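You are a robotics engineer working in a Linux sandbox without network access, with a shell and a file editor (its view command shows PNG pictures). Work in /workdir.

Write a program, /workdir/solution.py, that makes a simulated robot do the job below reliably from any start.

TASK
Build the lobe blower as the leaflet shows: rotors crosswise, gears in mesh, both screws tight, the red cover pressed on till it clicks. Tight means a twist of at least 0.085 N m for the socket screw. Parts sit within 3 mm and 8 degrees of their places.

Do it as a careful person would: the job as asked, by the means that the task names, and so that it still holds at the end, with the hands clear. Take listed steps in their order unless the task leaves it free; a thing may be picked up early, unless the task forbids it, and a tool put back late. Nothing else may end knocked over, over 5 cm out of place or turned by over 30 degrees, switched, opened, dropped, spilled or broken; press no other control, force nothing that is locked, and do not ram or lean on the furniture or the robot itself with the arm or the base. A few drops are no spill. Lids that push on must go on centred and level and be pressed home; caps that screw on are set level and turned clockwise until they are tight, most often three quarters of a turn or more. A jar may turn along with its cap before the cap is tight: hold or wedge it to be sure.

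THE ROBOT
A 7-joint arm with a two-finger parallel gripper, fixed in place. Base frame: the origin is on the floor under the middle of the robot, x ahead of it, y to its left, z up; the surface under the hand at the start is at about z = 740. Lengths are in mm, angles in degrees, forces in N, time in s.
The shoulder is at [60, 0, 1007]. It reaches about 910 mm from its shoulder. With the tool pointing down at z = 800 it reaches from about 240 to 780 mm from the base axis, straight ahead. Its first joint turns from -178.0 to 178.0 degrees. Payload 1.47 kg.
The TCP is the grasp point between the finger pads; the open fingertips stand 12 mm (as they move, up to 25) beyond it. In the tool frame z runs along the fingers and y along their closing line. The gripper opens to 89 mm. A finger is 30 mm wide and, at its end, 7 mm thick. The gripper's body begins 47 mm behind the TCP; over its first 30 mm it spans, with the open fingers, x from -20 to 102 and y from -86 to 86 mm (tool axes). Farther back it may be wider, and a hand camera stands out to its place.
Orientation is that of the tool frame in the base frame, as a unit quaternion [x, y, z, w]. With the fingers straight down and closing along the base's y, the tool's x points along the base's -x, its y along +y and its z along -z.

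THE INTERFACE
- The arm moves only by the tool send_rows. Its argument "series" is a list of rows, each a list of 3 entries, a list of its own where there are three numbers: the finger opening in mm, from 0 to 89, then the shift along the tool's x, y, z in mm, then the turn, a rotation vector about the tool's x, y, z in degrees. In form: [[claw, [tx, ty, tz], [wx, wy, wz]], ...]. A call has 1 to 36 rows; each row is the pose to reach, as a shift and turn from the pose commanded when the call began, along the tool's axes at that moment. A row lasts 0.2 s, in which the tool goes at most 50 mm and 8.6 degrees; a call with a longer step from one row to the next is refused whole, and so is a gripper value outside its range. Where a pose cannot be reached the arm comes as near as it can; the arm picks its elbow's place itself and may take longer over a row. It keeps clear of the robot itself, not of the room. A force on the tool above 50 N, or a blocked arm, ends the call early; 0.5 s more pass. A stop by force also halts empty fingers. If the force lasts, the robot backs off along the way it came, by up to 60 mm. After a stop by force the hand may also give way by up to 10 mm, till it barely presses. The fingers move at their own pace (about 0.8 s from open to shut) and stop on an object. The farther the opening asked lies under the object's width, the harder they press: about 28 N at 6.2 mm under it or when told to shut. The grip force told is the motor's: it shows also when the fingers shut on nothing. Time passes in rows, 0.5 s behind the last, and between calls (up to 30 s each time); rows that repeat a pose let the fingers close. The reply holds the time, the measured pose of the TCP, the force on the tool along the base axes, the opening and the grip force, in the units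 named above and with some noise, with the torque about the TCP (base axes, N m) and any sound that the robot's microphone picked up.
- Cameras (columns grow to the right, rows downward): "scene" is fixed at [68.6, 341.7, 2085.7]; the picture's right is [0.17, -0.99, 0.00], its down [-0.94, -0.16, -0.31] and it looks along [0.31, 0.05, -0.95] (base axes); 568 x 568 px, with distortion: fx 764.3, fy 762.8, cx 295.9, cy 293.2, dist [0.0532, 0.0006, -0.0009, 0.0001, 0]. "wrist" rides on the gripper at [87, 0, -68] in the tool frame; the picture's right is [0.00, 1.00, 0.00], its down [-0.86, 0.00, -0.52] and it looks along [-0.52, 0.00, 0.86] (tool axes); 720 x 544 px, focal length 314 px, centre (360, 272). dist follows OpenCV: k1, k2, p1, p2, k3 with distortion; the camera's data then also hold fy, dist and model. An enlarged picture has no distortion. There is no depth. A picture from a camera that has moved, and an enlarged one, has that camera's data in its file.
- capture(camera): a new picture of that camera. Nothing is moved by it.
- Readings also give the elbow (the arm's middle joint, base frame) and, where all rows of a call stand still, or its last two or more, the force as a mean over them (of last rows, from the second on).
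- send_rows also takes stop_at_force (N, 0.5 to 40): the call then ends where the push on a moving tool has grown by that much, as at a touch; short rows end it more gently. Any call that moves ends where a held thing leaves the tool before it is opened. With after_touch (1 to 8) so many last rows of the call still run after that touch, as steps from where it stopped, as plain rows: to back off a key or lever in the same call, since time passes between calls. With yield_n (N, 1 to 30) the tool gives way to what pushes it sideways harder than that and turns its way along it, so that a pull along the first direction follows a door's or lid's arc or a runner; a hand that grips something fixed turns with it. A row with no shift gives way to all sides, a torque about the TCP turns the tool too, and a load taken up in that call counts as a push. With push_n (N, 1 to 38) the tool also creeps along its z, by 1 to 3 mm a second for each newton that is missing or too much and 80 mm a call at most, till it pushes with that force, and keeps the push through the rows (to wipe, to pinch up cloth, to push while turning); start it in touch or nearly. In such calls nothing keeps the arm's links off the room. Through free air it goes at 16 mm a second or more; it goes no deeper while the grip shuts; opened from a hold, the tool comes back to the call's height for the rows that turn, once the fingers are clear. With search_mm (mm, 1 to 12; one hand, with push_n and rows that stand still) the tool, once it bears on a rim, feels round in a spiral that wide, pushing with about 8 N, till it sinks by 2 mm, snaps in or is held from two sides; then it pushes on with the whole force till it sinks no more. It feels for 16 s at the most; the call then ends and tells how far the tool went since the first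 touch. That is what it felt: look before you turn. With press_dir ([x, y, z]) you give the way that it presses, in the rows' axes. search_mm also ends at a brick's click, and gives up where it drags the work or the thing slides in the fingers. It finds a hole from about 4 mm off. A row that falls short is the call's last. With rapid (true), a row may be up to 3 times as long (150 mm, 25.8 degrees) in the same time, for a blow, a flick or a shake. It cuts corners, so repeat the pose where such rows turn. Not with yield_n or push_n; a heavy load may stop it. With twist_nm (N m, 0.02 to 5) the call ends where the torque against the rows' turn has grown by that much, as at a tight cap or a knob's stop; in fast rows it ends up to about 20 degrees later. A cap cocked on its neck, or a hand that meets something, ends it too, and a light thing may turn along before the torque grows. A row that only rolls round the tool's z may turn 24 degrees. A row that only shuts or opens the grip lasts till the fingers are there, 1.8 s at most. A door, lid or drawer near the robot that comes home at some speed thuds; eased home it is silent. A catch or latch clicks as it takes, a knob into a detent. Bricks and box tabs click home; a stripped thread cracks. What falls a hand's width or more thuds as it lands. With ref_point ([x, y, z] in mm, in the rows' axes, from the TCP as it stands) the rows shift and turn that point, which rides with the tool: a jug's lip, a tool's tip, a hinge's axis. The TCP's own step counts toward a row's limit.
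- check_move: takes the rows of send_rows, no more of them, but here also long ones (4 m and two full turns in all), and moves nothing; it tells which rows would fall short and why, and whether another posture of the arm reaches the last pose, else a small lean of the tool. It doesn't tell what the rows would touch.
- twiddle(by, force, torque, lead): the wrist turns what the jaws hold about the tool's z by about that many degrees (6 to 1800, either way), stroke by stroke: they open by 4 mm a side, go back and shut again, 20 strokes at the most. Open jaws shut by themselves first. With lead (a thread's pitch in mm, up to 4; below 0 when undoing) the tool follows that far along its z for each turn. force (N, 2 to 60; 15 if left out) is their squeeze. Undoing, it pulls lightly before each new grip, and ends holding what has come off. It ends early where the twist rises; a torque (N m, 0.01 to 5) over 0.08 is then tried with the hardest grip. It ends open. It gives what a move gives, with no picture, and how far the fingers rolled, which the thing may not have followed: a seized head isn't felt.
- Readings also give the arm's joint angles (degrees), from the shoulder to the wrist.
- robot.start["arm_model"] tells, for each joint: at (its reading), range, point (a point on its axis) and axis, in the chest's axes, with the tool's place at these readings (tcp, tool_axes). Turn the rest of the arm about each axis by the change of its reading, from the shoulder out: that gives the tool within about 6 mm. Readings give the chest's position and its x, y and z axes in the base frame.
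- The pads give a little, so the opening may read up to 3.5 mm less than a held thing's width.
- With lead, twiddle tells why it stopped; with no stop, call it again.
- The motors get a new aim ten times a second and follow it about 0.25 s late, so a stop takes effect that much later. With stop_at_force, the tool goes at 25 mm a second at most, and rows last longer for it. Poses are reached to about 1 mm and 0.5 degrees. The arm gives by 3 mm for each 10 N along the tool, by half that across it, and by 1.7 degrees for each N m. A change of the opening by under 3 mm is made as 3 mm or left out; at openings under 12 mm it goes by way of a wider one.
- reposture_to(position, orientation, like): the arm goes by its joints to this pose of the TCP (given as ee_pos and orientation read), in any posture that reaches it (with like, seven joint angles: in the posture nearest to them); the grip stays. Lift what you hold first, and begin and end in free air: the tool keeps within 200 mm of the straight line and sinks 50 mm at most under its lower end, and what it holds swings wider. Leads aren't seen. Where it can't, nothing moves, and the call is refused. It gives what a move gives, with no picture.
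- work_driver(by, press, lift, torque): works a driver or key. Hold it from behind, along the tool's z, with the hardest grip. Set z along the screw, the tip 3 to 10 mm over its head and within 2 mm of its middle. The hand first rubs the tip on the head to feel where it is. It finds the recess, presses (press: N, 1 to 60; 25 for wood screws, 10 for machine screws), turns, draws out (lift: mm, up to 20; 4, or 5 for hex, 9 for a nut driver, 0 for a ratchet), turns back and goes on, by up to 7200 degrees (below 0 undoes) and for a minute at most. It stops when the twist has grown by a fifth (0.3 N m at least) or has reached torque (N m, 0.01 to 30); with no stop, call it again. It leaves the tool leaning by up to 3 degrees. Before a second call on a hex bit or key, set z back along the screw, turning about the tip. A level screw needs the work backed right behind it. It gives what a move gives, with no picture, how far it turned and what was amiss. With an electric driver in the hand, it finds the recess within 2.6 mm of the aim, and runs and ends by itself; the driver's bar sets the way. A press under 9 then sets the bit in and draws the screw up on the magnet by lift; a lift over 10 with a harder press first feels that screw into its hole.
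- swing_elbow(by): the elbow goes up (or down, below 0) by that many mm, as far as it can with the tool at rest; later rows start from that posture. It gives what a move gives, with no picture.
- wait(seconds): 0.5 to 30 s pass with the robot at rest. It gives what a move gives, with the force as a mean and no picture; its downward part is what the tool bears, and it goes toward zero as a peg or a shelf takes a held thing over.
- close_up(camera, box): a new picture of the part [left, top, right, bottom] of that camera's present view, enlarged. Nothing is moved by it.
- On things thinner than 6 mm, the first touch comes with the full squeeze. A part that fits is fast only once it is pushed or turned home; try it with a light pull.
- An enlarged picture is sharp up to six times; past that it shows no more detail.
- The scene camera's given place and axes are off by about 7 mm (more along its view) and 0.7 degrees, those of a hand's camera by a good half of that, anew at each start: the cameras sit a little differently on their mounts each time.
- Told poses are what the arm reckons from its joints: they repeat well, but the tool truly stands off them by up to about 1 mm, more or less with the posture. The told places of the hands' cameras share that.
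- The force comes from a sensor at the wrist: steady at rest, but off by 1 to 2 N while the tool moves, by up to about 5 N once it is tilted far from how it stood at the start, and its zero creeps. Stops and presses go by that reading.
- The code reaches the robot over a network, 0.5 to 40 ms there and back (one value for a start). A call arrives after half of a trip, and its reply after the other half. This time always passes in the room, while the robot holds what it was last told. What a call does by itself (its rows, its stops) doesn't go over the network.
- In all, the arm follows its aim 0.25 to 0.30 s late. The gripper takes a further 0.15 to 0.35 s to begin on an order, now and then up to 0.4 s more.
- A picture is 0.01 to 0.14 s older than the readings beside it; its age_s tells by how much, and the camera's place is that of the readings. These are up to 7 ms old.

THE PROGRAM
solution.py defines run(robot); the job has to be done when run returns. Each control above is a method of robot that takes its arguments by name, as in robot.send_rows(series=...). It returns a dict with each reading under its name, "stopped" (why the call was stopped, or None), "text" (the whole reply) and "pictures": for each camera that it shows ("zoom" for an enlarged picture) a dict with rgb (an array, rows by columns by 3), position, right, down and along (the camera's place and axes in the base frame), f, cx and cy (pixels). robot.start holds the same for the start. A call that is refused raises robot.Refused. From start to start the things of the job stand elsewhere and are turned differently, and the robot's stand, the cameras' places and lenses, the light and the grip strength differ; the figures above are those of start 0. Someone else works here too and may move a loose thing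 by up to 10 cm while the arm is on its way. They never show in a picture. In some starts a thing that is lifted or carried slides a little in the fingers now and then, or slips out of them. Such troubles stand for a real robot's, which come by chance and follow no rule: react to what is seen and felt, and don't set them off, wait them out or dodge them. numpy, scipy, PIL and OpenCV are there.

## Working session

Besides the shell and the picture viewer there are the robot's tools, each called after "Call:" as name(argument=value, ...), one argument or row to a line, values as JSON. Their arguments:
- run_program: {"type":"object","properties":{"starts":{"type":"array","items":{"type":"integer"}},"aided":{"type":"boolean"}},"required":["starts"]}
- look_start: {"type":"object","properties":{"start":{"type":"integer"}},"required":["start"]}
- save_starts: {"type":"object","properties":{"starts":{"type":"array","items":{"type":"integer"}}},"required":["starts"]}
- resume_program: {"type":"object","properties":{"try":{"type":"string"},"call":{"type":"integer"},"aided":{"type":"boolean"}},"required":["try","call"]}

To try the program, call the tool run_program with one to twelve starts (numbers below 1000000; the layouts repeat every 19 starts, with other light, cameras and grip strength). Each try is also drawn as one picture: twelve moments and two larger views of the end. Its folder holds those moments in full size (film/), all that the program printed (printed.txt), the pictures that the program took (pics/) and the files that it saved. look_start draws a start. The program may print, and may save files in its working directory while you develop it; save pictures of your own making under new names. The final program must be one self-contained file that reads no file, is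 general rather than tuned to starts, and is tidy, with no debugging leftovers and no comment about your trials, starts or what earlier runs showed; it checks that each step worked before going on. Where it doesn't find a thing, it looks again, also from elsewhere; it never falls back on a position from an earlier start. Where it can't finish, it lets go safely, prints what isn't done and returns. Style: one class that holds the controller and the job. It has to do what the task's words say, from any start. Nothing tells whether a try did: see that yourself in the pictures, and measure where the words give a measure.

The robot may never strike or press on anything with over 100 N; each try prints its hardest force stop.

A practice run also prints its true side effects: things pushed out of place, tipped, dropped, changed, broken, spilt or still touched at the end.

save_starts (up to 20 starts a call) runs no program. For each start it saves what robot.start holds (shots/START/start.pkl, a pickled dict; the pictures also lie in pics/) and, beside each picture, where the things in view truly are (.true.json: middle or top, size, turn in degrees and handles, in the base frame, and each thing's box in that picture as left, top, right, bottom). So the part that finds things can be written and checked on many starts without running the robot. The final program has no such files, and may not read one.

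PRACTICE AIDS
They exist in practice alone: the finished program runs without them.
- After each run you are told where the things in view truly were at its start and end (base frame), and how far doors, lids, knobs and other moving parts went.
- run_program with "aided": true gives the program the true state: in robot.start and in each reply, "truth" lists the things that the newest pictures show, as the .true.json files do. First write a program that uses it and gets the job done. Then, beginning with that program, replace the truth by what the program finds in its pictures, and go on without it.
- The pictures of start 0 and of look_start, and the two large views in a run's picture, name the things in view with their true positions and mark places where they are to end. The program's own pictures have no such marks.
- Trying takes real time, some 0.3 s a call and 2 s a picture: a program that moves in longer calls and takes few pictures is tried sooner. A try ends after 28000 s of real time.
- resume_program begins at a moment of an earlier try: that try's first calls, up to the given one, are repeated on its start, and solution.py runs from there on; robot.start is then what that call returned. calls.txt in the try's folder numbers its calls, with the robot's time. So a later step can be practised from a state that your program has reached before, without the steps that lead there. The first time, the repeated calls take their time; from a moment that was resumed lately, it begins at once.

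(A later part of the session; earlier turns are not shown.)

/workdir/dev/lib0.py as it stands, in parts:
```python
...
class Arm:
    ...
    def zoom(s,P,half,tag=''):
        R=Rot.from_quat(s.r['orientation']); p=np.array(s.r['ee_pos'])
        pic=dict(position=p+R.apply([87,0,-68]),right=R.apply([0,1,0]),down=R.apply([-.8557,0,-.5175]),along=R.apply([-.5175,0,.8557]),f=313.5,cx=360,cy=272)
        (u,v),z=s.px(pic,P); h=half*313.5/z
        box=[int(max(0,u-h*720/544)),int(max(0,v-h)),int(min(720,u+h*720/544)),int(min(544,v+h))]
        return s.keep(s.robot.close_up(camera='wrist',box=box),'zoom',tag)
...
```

```bash
cd /workdir; ls; ls dev runs; cat dev/lib0.py; cat dev/v0.py
```

```text
dev
pics
runs
shots
solution.py
start0
dev:
ba.py
e1.py
e2.py
e3.py
e4.py
e5.py
kin_t.py
lib0.py
meas.py
meas2.py
mont.py
v0.py

runs:
002_start5
003_start5
004_start5
005_start5
006_start5
007_start0
007_start20
007_start21
007_start22
007_start23
007_start24
007_start25
007_start26
007_start27
007_start28
007_start29
007_start30
import numpy as np, cv2, time, os, pickle
from scipy.spatial.transform import Rotation as Rot
np.set_printoptions(precision=3,suppress=True,linewidth=200)
def down(yaw,lean=0,roll=0):
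    """yaw: azimuth of the tool's x (camera side)"""
    return Rot.from_euler('z',yaw,degrees=True)*Rot.from_quat([1,0,0,0])*Rot.from_euler('y',lean,degrees=True)*Rot.from_euler('x',roll,degrees=True)
AX=np.array([[0,0,1],[0,1,0]]*3+[[0,0,1]],float)
PT=np.array([[60,0,1007],[60,0,1007],[60,0,1300],[112.5,0,1300],[35,0,1642.5],[35,0,1642.5],[-41,0,1739.5]])
def fk(q):
    R=np.eye(3); t=np.zeros(3); pts=[];axs=[]
    for a,p,qi in zip(AX,PT,q):
        pts.append(R@p+t);axs.append(R@a)
        Q=cv2.Rodrigues(a*np.radians(qi))[0]
        t=R@(p-Q@p)+t; R=R@Q
    return R@np.array([-41,0,1889.3])+t, R@np.diag([-1.,-1,1]),np.array(pts),np.array(axs)
def ik(p,R):
    R=R.as_matrix(); az=np.degrees(np.arctan2(p[1],p[0]-60))
    q=np.array([az,20,0,95,0,65,0.]); yaw=np.degrees(np.arctan2(R[1,1],R[0,1]))+90
    q[6]=(az-yaw+180)%360-180
    idx=[0,1,3,4,5,6]
    for it in range(60):
        t,Q,pts,axs=fk(q); e=np.r_[p-t,Rot.from_matrix(R@Q.T).as_rotvec()*300]
        if np.linalg.norm(e)<.01: break
        J=np.r_[np.cross(axs,t-pts).T,axs.T*300][:,idx]
        d=np.linalg.solve(J.T@J+np.eye(6)*20,J.T@e); d*=min(1,.3/abs(d).max()); q[idx]+=np.degrees(d)
    q[6]=(q[6]+180)%360-180
    return q,np.linalg.norm(e)
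class Arm:
    def __init__(s,robot):
        s.robot=robot; s.r=robot.start; s.log=[]
        s.p=np.array(s.r['ee_pos'],float); s.R=Rot.from_quat(s.r['orientation']); s.claw=min(89,max(0,s.r['opening']))
    def rows(s,p,R,claw,step=40,astep=8):
        d=s.R.inv().apply(np.array(p,float)-s.p); w=(s.R.inv()*R).as_rotvec(degrees=True)
        n=int(max(1,np.ceil(np.linalg.norm(d)/step),np.ceil(np.linalg.norm(w)/astep)))
        return [[claw,list(map(float,d*k/n)),list(map(float,w*k/n))] for k in range(1,n+1)]
    def show(s,tag):
        r=s.r; e=np.array(r['ee_pos'])-s.p; w=(Rot.from_quat(r['orientation'])*s.R.inv()).as_rotvec(degrees=True)
        print(tag,'t',r['t'],'p',r['ee_pos'],'err',e,w,'F',r['wrist_force'],r['wrist_torque'],'op',r['opening'],r['gripper_force'],'q',r['joint angles'],r['stopped'],r['text'].split('t: ')[0][:300])
    def post(s,p,R):
        p=np.array(p,float); q,e=ik(p,R)
        s.r=s.robot.reposture_to(position=list(map(float,p)),orientation=list(map(float,R.as_quat())),like=list(map(float,q)))
        s.p,s.R=p,R
        return s.r
    def go(s,p=None,R=None,claw=None,step=40,astep=8,hold=1,**kw):
        p=s.p if p is None else np.array(p,float); R=s.R if R is None else R
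        if claw is not None: s.claw=claw
        rows=s.rows(p,R,s.claw,step,astep)
        rows+= [rows[-1]]*hold
        if len(rows)>36:
            s.go((s.p+p)/2, s.R*Rot.from_rotvec((s.R.inv()*R).as_rotvec()/2),None,step,astep,0,**kw)
            return s.go(p,R,None,step,astep,hold,**kw)
        s.r=s.robot.send_rows(series=rows,**kw)
        if s.r['stopped'] or kw.get('push_n'):
            s.p=np.array(s.r['ee_pos']); s.R=Rot.from_quat(s.r['orientation'])
        else: s.p,s.R=p,R
        return s.r
    def px(s,pic,P):
        d=np.array(P,float)-pic['position']; z=d@pic['along']
        return np.array([pic['cx']+pic['f']*(d@pic['right'])/z,pic['cy']+pic['f']*(d@pic['down'])/z]),z
    def keep(s,r,cam,tag):
        pic=r['pictures'][cam]; s.log.append((tag,dict(pic),{k:v for k,v in r.items() if k!='pictures'},{k:v for k,v in s.r.items() if k!='pictures'})); return pic
    def cap(s,tag,cam='wrist'):
        return s.keep(s.robot.capture(camera=cam),cam,tag)
    def zoom(s,P,half,tag=''):
        R=Rot.from_quat(s.r['orientation']); p=np.array(s.r['ee_pos'])
        pic=dict(position=p+R.apply([87,0,-68]),right=R.apply([0,1,0]),down=R.apply([-.8557,0,-.5175]),along=R.apply([-.5175,0,.8557]),f=313.5,cx=360,cy=272)
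        (u,v),z=s.px(pic,P); h=half*313.5/z
        box=[int(max(0,u-h*720/544)),int(max(0,v-h)),int(min(720,u+h*720/544)),int(min(544,v+h))]
        return s.keep(s.robot.close_up(camera='wrist',box=box),'zoom',tag)
    def save(s): pickle.dump(s.log,open('log.pkl','wb'))
import numpy as np, cv2, pickle
from types import SimpleNamespace as NS
from scipy.spatial.transform import Rotation as Rot
from scipy.optimize import least_squares
from scipy.ndimage import gaussian_filter1d
np.set_printoptions(precision=3,suppress=True,linewidth=200)
_s=.5166;_c=np.sqrt(1-_s*_s)
EYE_R=np.array([[0,1,0],[-_c,0,-_s],[-_s,0,_c]]).T
EYE_P=np.array([86.7,0,-67.0])
def rv(w): return cv2.Rodrigues(np.radians(np.asarray(w,float)))[0]
def rz(a): return rv([0,0,a])
def mkview(pic,off,eye=np.zeros(6)):
    C=np.array([pic['right'],pic['down'],pic['along']]).T
    u,_,vt=np.linalg.svd(C); C=u@vt
    v=NS(rgb=pic['rgb'].astype(np.float32),f=pic['f'],c=np.array([pic['cx']-.5,pic['cy']-.5]))
    v.TR=C@EYE_R.T; v.Tp=pic['position']-v.TR@EYE_P-off
    seteye(v,eye); return v
def seteye(v,eye):
    v.R=v.TR@rv(eye[3:6])@EYE_R; v.p=v.Tp+v.TR@(EYE_P+eye[:3])
def proj(v,P):
    d=(P-v.p)@v.R
    return d[...,:2]/d[...,2:]*v.f+v.c
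def samp(img,uv):
    return cv2.remap(img,uv[...,0].astype(np.float32),uv[...,1].astype(np.float32),cv2.INTER_LINEAR,borderMode=cv2.BORDER_CONSTANT,borderValue=(np.nan,)*4)
def ortho(v,c,half,res,yaw=0):
    x=np.arange(-half[0],half[0]+1e-6,res);y=np.arange(half[1],-half[1]-1e-6,-res)
    X,Y=np.meshgrid(x,y); P=np.dstack([X,Y,0*X])@rz(yaw).T+c
    return np.nan_to_num(samp(v.rgb,proj(v,P)))
def trace(v,img,P,N,reach,sign,blur=1.2):
    a=proj(v,P); T=np.cross(N,[0,0,1.]); t=proj(v,P+.05*T)-a; n=np.c_[t[:,1],-t[:,0]]; n/=np.linalg.norm(n,axis=1)[:,None]
    k=((proj(v,P+.05*N)-a)*n).sum(1)/.05; n*=np.sign(k)[:,None]; k=abs(k)
    m=int(np.ceil(reach*np.median(k)))+3; s=np.arange(-m,m+.1,.5)
    prof=samp(img,a[:,None]+s[None,:,None]*n[:,None])
    g=gaussian_filter1d(prof,blur*2,axis=1,order=1,mode='nearest')*2
    g=g*sign if sign else abs(g)
    ok=np.isfinite(g).all(1); g=np.nan_to_num(g)
    j=g[:,3:-3].argmax(1)+3; i=np.arange(len(P)); l,c,r=g[i,j-1],g[i,j],g[i,j+1]
    d=s[j]+.5*np.clip(.5*(l-r)/np.minimum(l-2*c+r,-1e-6),-1,1)
    return a+d[:,None]*n,n,k,np.where(ok,c,0)
def circle(x,y,z,r,n=36):
    a=np.arange(n)*2*np.pi/n; N=np.c_[np.cos(a),np.sin(a),0*a]; return N*r+[x,y,z],N
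def rrect(hx,hy,r,z,step=2,corners=True):
    P=[];N=[]
    for k,(ax,ay) in enumerate([(hx,hy),(hy,hx)]*2):
        t=np.linspace(-1,1,max(2,int(2*(ay-r)/step)) if np.isscalar(step) else step[k%2])*(ay-r)
        Q=rz(90*k); P.append(np.c_[ax+0*t,t,z+0*t]@Q.T); N.append(np.tile(Q[:,0],(len(t),1)))
        if corners:
            a=np.radians([15,30,45,60,75]); n=np.c_[np.cos(a),np.sin(a),0*a]
            P.append((n*r+[ax-r,ay-r,z])@Q.T);N.append(n@Q.T)
    return np.vstack(P),np.vstack(N)
def offset_of(L):
    for tag,w,r,r0 in L:
        if tag.startswith('scene'): continue
        v=mkview(w,0); yield v.Tp-r0['ee_pos']
```

```bash
cd /workdir; cat dev/ba.py; cat dev/meas.py; cat dev/e5.py; cat dev/mont.py
```

```text
import sys; sys.path.insert(0,'dev')
from v0 import *
import v0
L=pickle.load(open('runs/004_start5/log.pkl','rb'))
A=[];b=[]
for tag,w,r,r0 in L[:14]:
    v=mkview(w,0); A.append(np.c_[v.TR,np.eye(3)]); b.append(w['position']-np.array(r0['ee_pos']))
x,*_=np.linalg.lstsq(np.vstack(A),np.concatenate(b),rcond=None); print('told eye, off',x,np.std(np.vstack(A)@x-np.concatenate(b)))
v0.EYE_P[:]=x[:3]; off=x[3:]
V=[mkview(w,off) for tag,w,r,r0 in L if tag=='cal']
def model(d):
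    P,N=rrect(d[0],d[1],d[2],0,step=(14,38)); out=[(P,N,'pad')]
    for s in(-1,1):
        out.append((*circle(s*d[3],0,d[9],d[4],24),'h'))
        out.append((*circle(s*d[5],-s*d[6],d[9],d[7],12),'h'))
        out.append((*circle(s*d[5],s*d[6],d[9],d[8],12),'h'))
    return out
d=np.array([65,29,8,16,11.3,53.3,15,4.3,3.3,-.3])
def place(P,x): return P@(rv([x[4],x[5],0])@rz(x[3])).T+x[:3]
def edges(v,x,d,reach):
    E=[]
    teal=(v.rgb[...,1]-v.rgb[...,0]); lum=v.rgb[...,0].copy()
    for P,N,k in model(d):
        E.append(trace(v,teal if k=='pad' else lum,place(P,x),N@rz(x[3]).T,reach,1))
    return [np.concatenate([e[i] for e in E]) for i in range(4)]
def res(v,x,d,E):
    P=np.vstack([m[0] for m in model(d)])
    return ((proj(v,place(P,x))-E[0])*E[1]).sum(1)/E[2]*(E[3]>3)
Es=[]
for v in V:
    x=np.array([457,210,765,26,0,0.])
    for reach in(4,2,1):
        E=edges(v,x,d,reach); x=least_squares(lambda x:res(v,x,d,E),x,loss='cauchy',f_scale=reach*.1).x
    Es.append(E); v.x=x
def f(z): return np.concatenate([res(v,z[10+6*i:16+6*i],np.r_[65,z[1:10]],E) for i,(v,E) in enumerate(zip(V,Es))])
z=least_squares(f,np.r_[d,np.concatenate([v.x for v in V])],loss='cauchy',f_scale=.1).x
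print('free poses: dims',z[:10],'res',np.median(abs(f(z)))); print(z[10:].reshape(-1,6)); X=z[10:].reshape(-1,6)
def g(z,idx):
    for v in V: seteye(v,z[16:22])
    return np.concatenate([res(V[i],np.r_[z[10:14],z[14:16]],z[:10],Es[i]) for i in idx])
d=z[:10].copy(); d[0]=65; d*=53/d[5]; print(d)
for idx in [range(13),range(9),[0,1,2,3],[0,1,2,3,9,10,11,12],[0,1,2,9,12]]:
    zz=least_squares(lambda y:np.r_[g(np.r_[y[0]*d,y[1:]],idx),y[9]*.003],np.r_[1,457,210,765,26,0,0,np.zeros(6)],loss='cauchy',f_scale=.3).x
    r=g(np.r_[zz[0]*d,zz[1:]],idx); print(list(idx),zz,np.median(abs(r)))
    if len(idx)==13:
        for v,E in zip(V,Es):
            print('   ',least_squares(lambda x:res(v,x,zz[0]*d,E),v.x,loss='cauchy',f_scale=.1).x-zz[1:7])
import sys,glob,json; sys.path.insert(0,'dev')
from v0 import *
import v0
v0.EYE_P[:]=[86.524,0.043,-67.896]; off=np.array([-0.31,1.466,-0.975]); eye=np.array([-1.596,3.733,2.143,0.078,-0.166,-0.053])
def load(f,e=eye):
    d=json.load(open(f[:-4]+'.json')); d={k:np.array(v) if isinstance(v,list) else v for k,v in d.items()}; d['rgb']=cv2.imread(f)[...,::-1]
    return mkview(d,off,e),d
V=[load(f)[0] for f in sorted(glob.glob('runs/005_start5/pics/*zoom.png'))]
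def plane(v,c,ex,ey,xr,yr,res,grid=5):
    x=np.arange(xr[0],xr[1],res);y=np.arange(yr[1],yr[0],-res); X,Y=np.meshgrid(x,y)
    P=np.array(c)+X[...,None]*ex+Y[...,None]*ey
    im=np.nan_to_num(samp(v.rgb,proj(v,P))).clip(0,255).astype(np.uint8).copy(); ov=im.copy()
    for g in np.arange(np.ceil(xr[0]/grid)*grid,xr[1],grid):
        i=int(round((g-xr[0])/res)); cv2.line(ov,(i,0),(i,9999),(0,255,0),1); cv2.putText(im,f'{g:g}',(i,10),0,.35,(0,255,255))
    for g in np.arange(np.ceil(yr[0]/grid)*grid,yr[1],grid):
        i=int(round((yr[1]-g)/res)); cv2.line(ov,(0,i),(9999,i),(0,255,0),1); cv2.putText(im,f'{g:g}',(0,i),0,.35,(0,255,255))
    return cv2.addWeighted(im,.75,ov,.25,0)
def top(v,c,yaw,h,res,grid=5): R=rz(yaw); return plane(v,c,R[:,0],R[:,1],(-h[0],h[0]),(-h[1],h[1]),res,grid)
def side(v,c,h,zr,res,grid=5):
    d=np.array([c[0],c[1],0])-v.p; d[2]=0; d/=np.linalg.norm(d)
    return plane(v,[c[0],c[1],740],np.cross(d,[0,0,1]),np.array([0,0,1.]),(-h,h),zr,res,grid)
def save(rows,fn='pics/m1.png'):
    R=[]
    for r in rows:
        h=max(i.shape[0] for i in r); R.append(np.hstack([np.pad(i,((0,h-i.shape[0]),(0,4),(0,0))) for i in r]))
    w=max(r.shape[1] for r in R); cv2.imwrite(fn,np.vstack([np.pad(r,((0,4),(0,w-r.shape[1]),(0,0))) for r in R])[...,::-1])
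if __name__=='__main__':
    save([[top(V[0],[264,379,777],28,(68,32),.16),top(V[1],[264,379,777],28,(68,32),.16)],
          [top(V[3],[671,-82,758],43,(42,24),.1),top(V[4],[671,-82,758],43,(42,24),.1)],
          [top(V[3],[671,-82,748],43,(68,32),.16),top(V[4],[671,-82,748],43,(68,32),.16)]])
    save([[top(V[9],[313,263,787],164,(27,15),.1),top(V[10],[313,263,787],164,(27,15),.1),top(V[9],[313,263,831],164,(10,10),.05,1)],
       [side(V[10],[313,263],27,(-8,100),.13),side(V[11],[313,263],20,(-8,100),.13),side(V[19],[304,502],12,(0,90),.11),side(V[22],[633,187],12,(0,90),.11),side(V[13],[522,30],20,(-15,35),.07)]],'pics/m2.png')
import json
def run(robot):
    a=Arm(robot)
    s=robot.start['pictures']['scene']; P=s['position']+s['along']*(740-s['position'][2])/s['along'][2]
    az0=np.degrees(np.arctan2(P[1],P[0]-60)); print('aim',P,az0)
    json.dump(robot.start['truth'],open('truth.json','w'))
    st={k:v for k,v in robot.start.items() if k not in('pictures',)}; a.log.append(('start',dict(robot.start['pictures']['wrist']),st,st))
    for k in range(7):
        az=az0-62+25*k; u=np.array([np.cos(np.radians(az)),np.sin(np.radians(az)),0])
        a.post(np.array([60,0,1080])+500*u,down(az+90)); a.cap('sv')
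        for box in([0,0,420,317],[300,0,720,317]): a.keep(robot.close_up(camera='wrist',box=box),'zoom','svz')
    if abs(P[0]-502)<8:
        a.post([420,190,900],down(28))
        for d in [[.1,0,0]]*12+[[-.1,0,0]]*12+[[0,.25,0]]*8+[[0,0,-1]]*8:
            a.go(a.p+d); r=a.r; print(d,np.array(r['ee_pos'])-a.p,r['joint angles'])
    a.save()
import sys
from PIL import Image
out=sys.argv[1]; cols=int(sys.argv[2]); scale=float(sys.argv[3]); fs=sys.argv[4:]
ims=[Image.open(f).convert('RGB') for f in fs]
ims=[i.resize((int(i.width*scale),int(i.height*scale)),Image.LANCZOS) for i in ims]
w=max(i.width for i in ims);h=max(i.height for i in ims)
W=Image.new('RGB',(w*cols,h*((len(ims)+cols-1)//cols)))
for j,i in enumerate(ims): W.paste(i,((j%cols)*w,(j//cols)*h))
W.save(out)
```

View /workdir/start0/pics/000_scene.png

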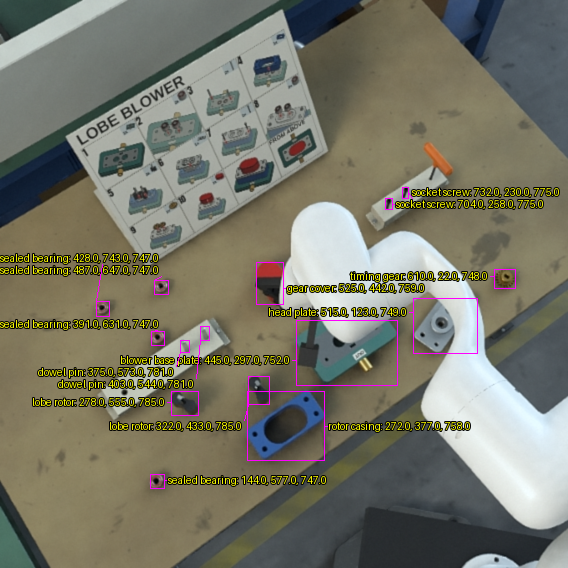

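```bash
cd /workdir; ls runs/007_start0/pics | head -60; python3 dev/mont.py pics/m.png 3 0.62 runs/007_start0/pics/*wrist.png; cat runs/007_start0/truth.json | head -c 2500
```

```text
000_scene.json
000_scene.png
000_wrist.json
000_wrist.png
002_wrist.json
002_wrist.png
003_zoom.json
003_zoom.png
004_zoom.json
004_zoom.png
006_wrist.json
006_wrist.png
007_zoom.json
007_zoom.png
009_zoom.json
009_zoom.png
011_wrist.json
011_wrist.png
012_zoom.json
012_zoom.png
013_zoom.json
013_zoom.png
015_wrist.json
015_wrist.png
016_zoom.json
016_zoom.png
017_zoom.json
017_zoom.png
019_wrist.json
019_wrist.png
020_zoom.json
020_zoom.png
021_zoom.json
021_zoom.png
024_wrist.json
024_wrist.png
025_zoom.json
025_zoom.png
026_zoom.json
026_zoom.png
[{"name": "blower base plate", "centre": [445.0, 297.0, 752.0], "size": [160.0, 142.0, 25.0], "yaw": 134.0, "tilt": 0, "foot_top_z": [740.0, 765.0]}, {"name": "rotor casing", "centre": [272.0, 377.0, 758.0], "size": [130.0, 58.0, 37.0], "yaw": 134.0, "tilt": 0, "foot_top_z": [740.0, 777.0]}, {"name": "head plate", "centre": [515.0, 123.0, 749.0], "size": [130.0, 58.0, 18.0], "yaw": 152.0, "tilt": 0, "foot_top_z": [740.0, 758.0]}, {"name": "sealed bearing", "centre": [391.0, 631.0, 747.0], "size": [22.0, 22.0, 15.0], "yaw": -65.0, "tilt": 0, "foot_top_z": [740.0, 755.0]}, {"name": "sealed bearing", "centre": [144.0, 577.0, 747.0], "size": [22.0, 22.0, 15.0], "yaw": -161.0, "tilt": 0, "foot_top_z": [740.0, 755.0]}, {"name": "dowel pin", "centre": [375.0, 573.0, 781.0], "size": [8.0, 8.0, 72.0], "yaw": -45.0, "tilt": 0, "foot_top_z": [745.0, 817.0]}, {"name": "lobe rotor", "centre": [278.0, 555.0, 785.0], "size": [47.0, 23.0, 91.0], "yaw": -110.0, "tilt": 0, "foot_top_z": [740.0, 831.0]}, {"name": "timing gear", "centre": [610.0, 22.0, 748.0], "size":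 [35.0, 35.0, 17.0], "yaw": 64.0, "tilt": 0, "foot_top_z": [740.0, 757.0]}, {"name": "sealed bearing", "centre": [487.0, 647.0, 747.0], "size": [22.0, 22.0, 15.0], "yaw": -121.0, "tilt": 0, "foot_top_z": [740.0, 755.0]}, {"name": "sealed bearing", "centre": [428.0, 743.0, 747.0], "size": [22.0, 22.0, 15.0], "yaw": 142.0, "tilt": 0, "foot_top_z": [740.0, 755.0]}, {"name": "dowel pin", "centre": [403.0, 544.0, 781.0], "size": [8.0, 8.0, 72.0], "yaw": -45.0, "tilt": 0, "foot_top_z": [745.0, 817.0]}, {"name": "lobe rotor", "centre": [322.0, 433.0, 785.0], "size": [47.0, 23.0, 91.0], "yaw": -138.0, "tilt": 0, "foot_top_z": [740.0, 831.0]}, {"name": "timing gear", "centre": [613.0, 285.0, 748.0], "size": [35.0, 35.0, 17.0], "yaw": 166.0, "tilt": 0, "foot_top_z": [740.0, 757.0]}, {"name": "socket screw", "centre": [704.0, 258.0, 775.0], "size": [10.0, 10.0, 61.0], "yaw": -45.0, "tilt": 0, "foot_top_z": [745.0, 806.0]}, {"name": "socket screw", "centre": [732.0, 230.0, 775.0], "size": [10.0, 10.0, 61.0], "yaw": -45.0, "tilt": 0, "foot_top_z": [745.0, 806.0]}, {"name": "gear cover", "centre": [525.0, 442.0, 759.0], "size": [78.0, 46.0, 38.0], "yaw": 46.0, "tilt": 0, "foot_top_z": [740.0, 778.0]}]
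```

View /workdir/pics/m.png

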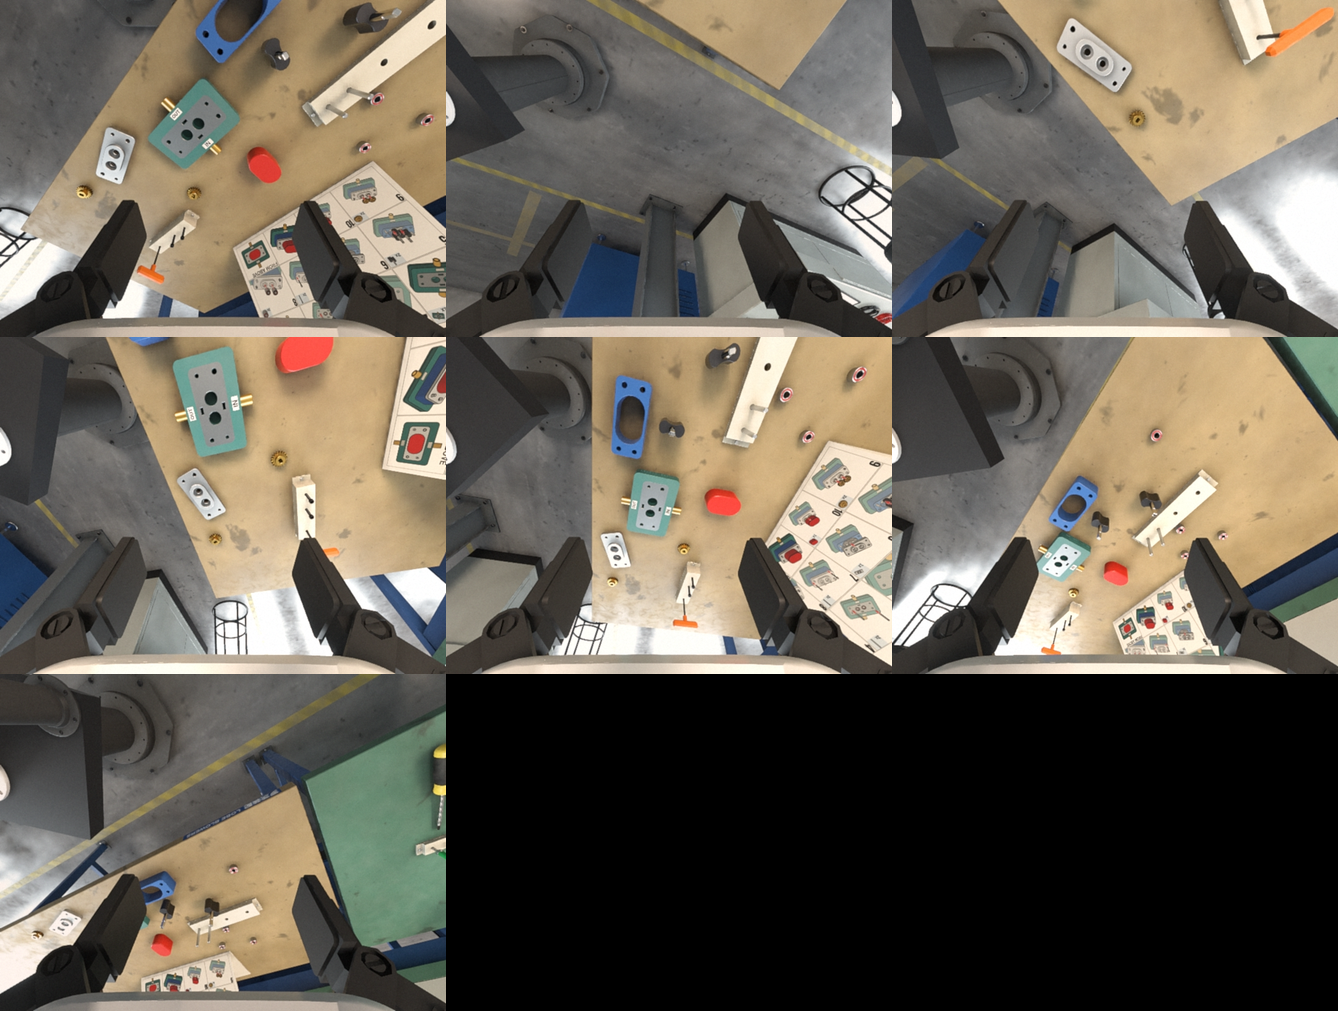

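```bash
cd /workdir; ls runs/005_start5/pics/*zoom.png | wc -l; python3 dev/mont.py pics/m.png 5 0.42 runs/005_start5/pics/*zoom.png; python3 - <<'E'
from PIL import Image
import glob
for f in sorted(glob.glob('/workdir/runs/005_start5/pics/*zoom.png'))[:3]: print(Image.open(f).size)
E
cat runs/005_start5/pics/$(ls runs/005_start5/pics | grep zoom.json | head -1)
```

```text
25
(720, 544)
(720, 544)
(720, 544)
{"position": [249.0, 406.8, 935.5], "right": [0.8827, 0.4698, 0.0012], "down": [0.4012, -0.7552, 0.5184], "along": [0.2444, -0.4572, -0.8552], "f": 551.8, "cx": 359.1, "cy": 478.8, "age_s": 0.043}
```

View /workdir/pics/m.png

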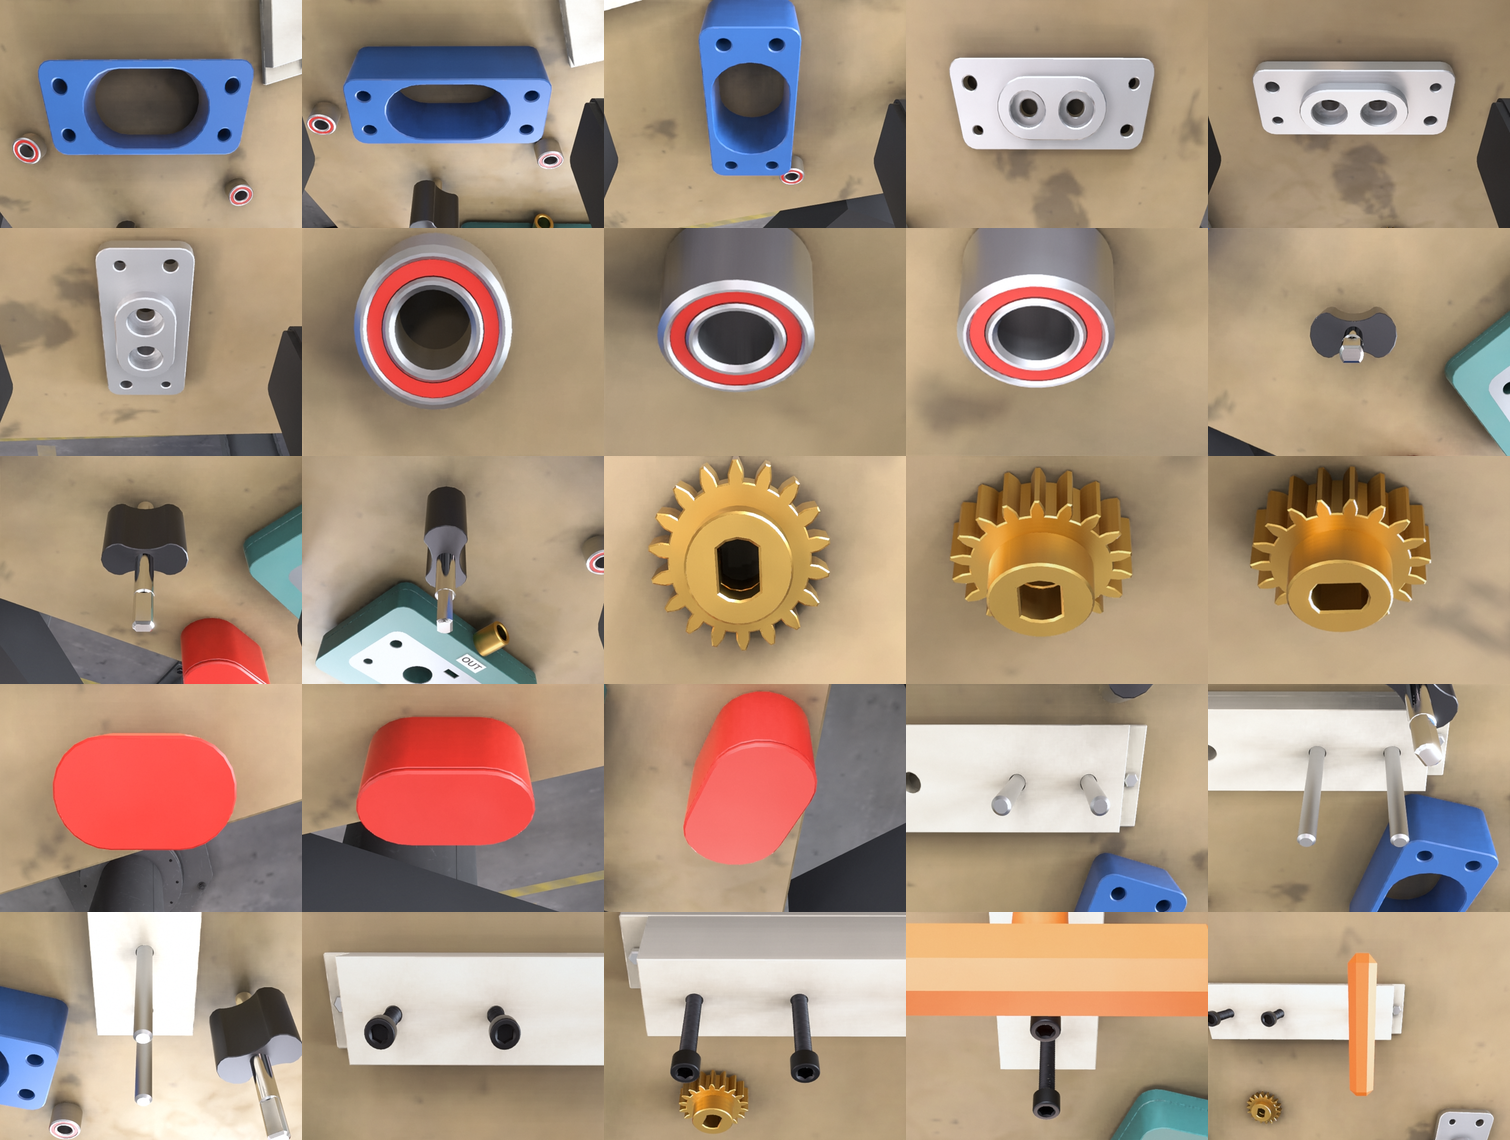

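```bash
cd /workdir; python3 dev/mont.py pics/m.png 5 0.52 $(for i in $(seq 0 18); do ls shots/$i/pics/*scene.png; done)
```

```text
(no output)
```

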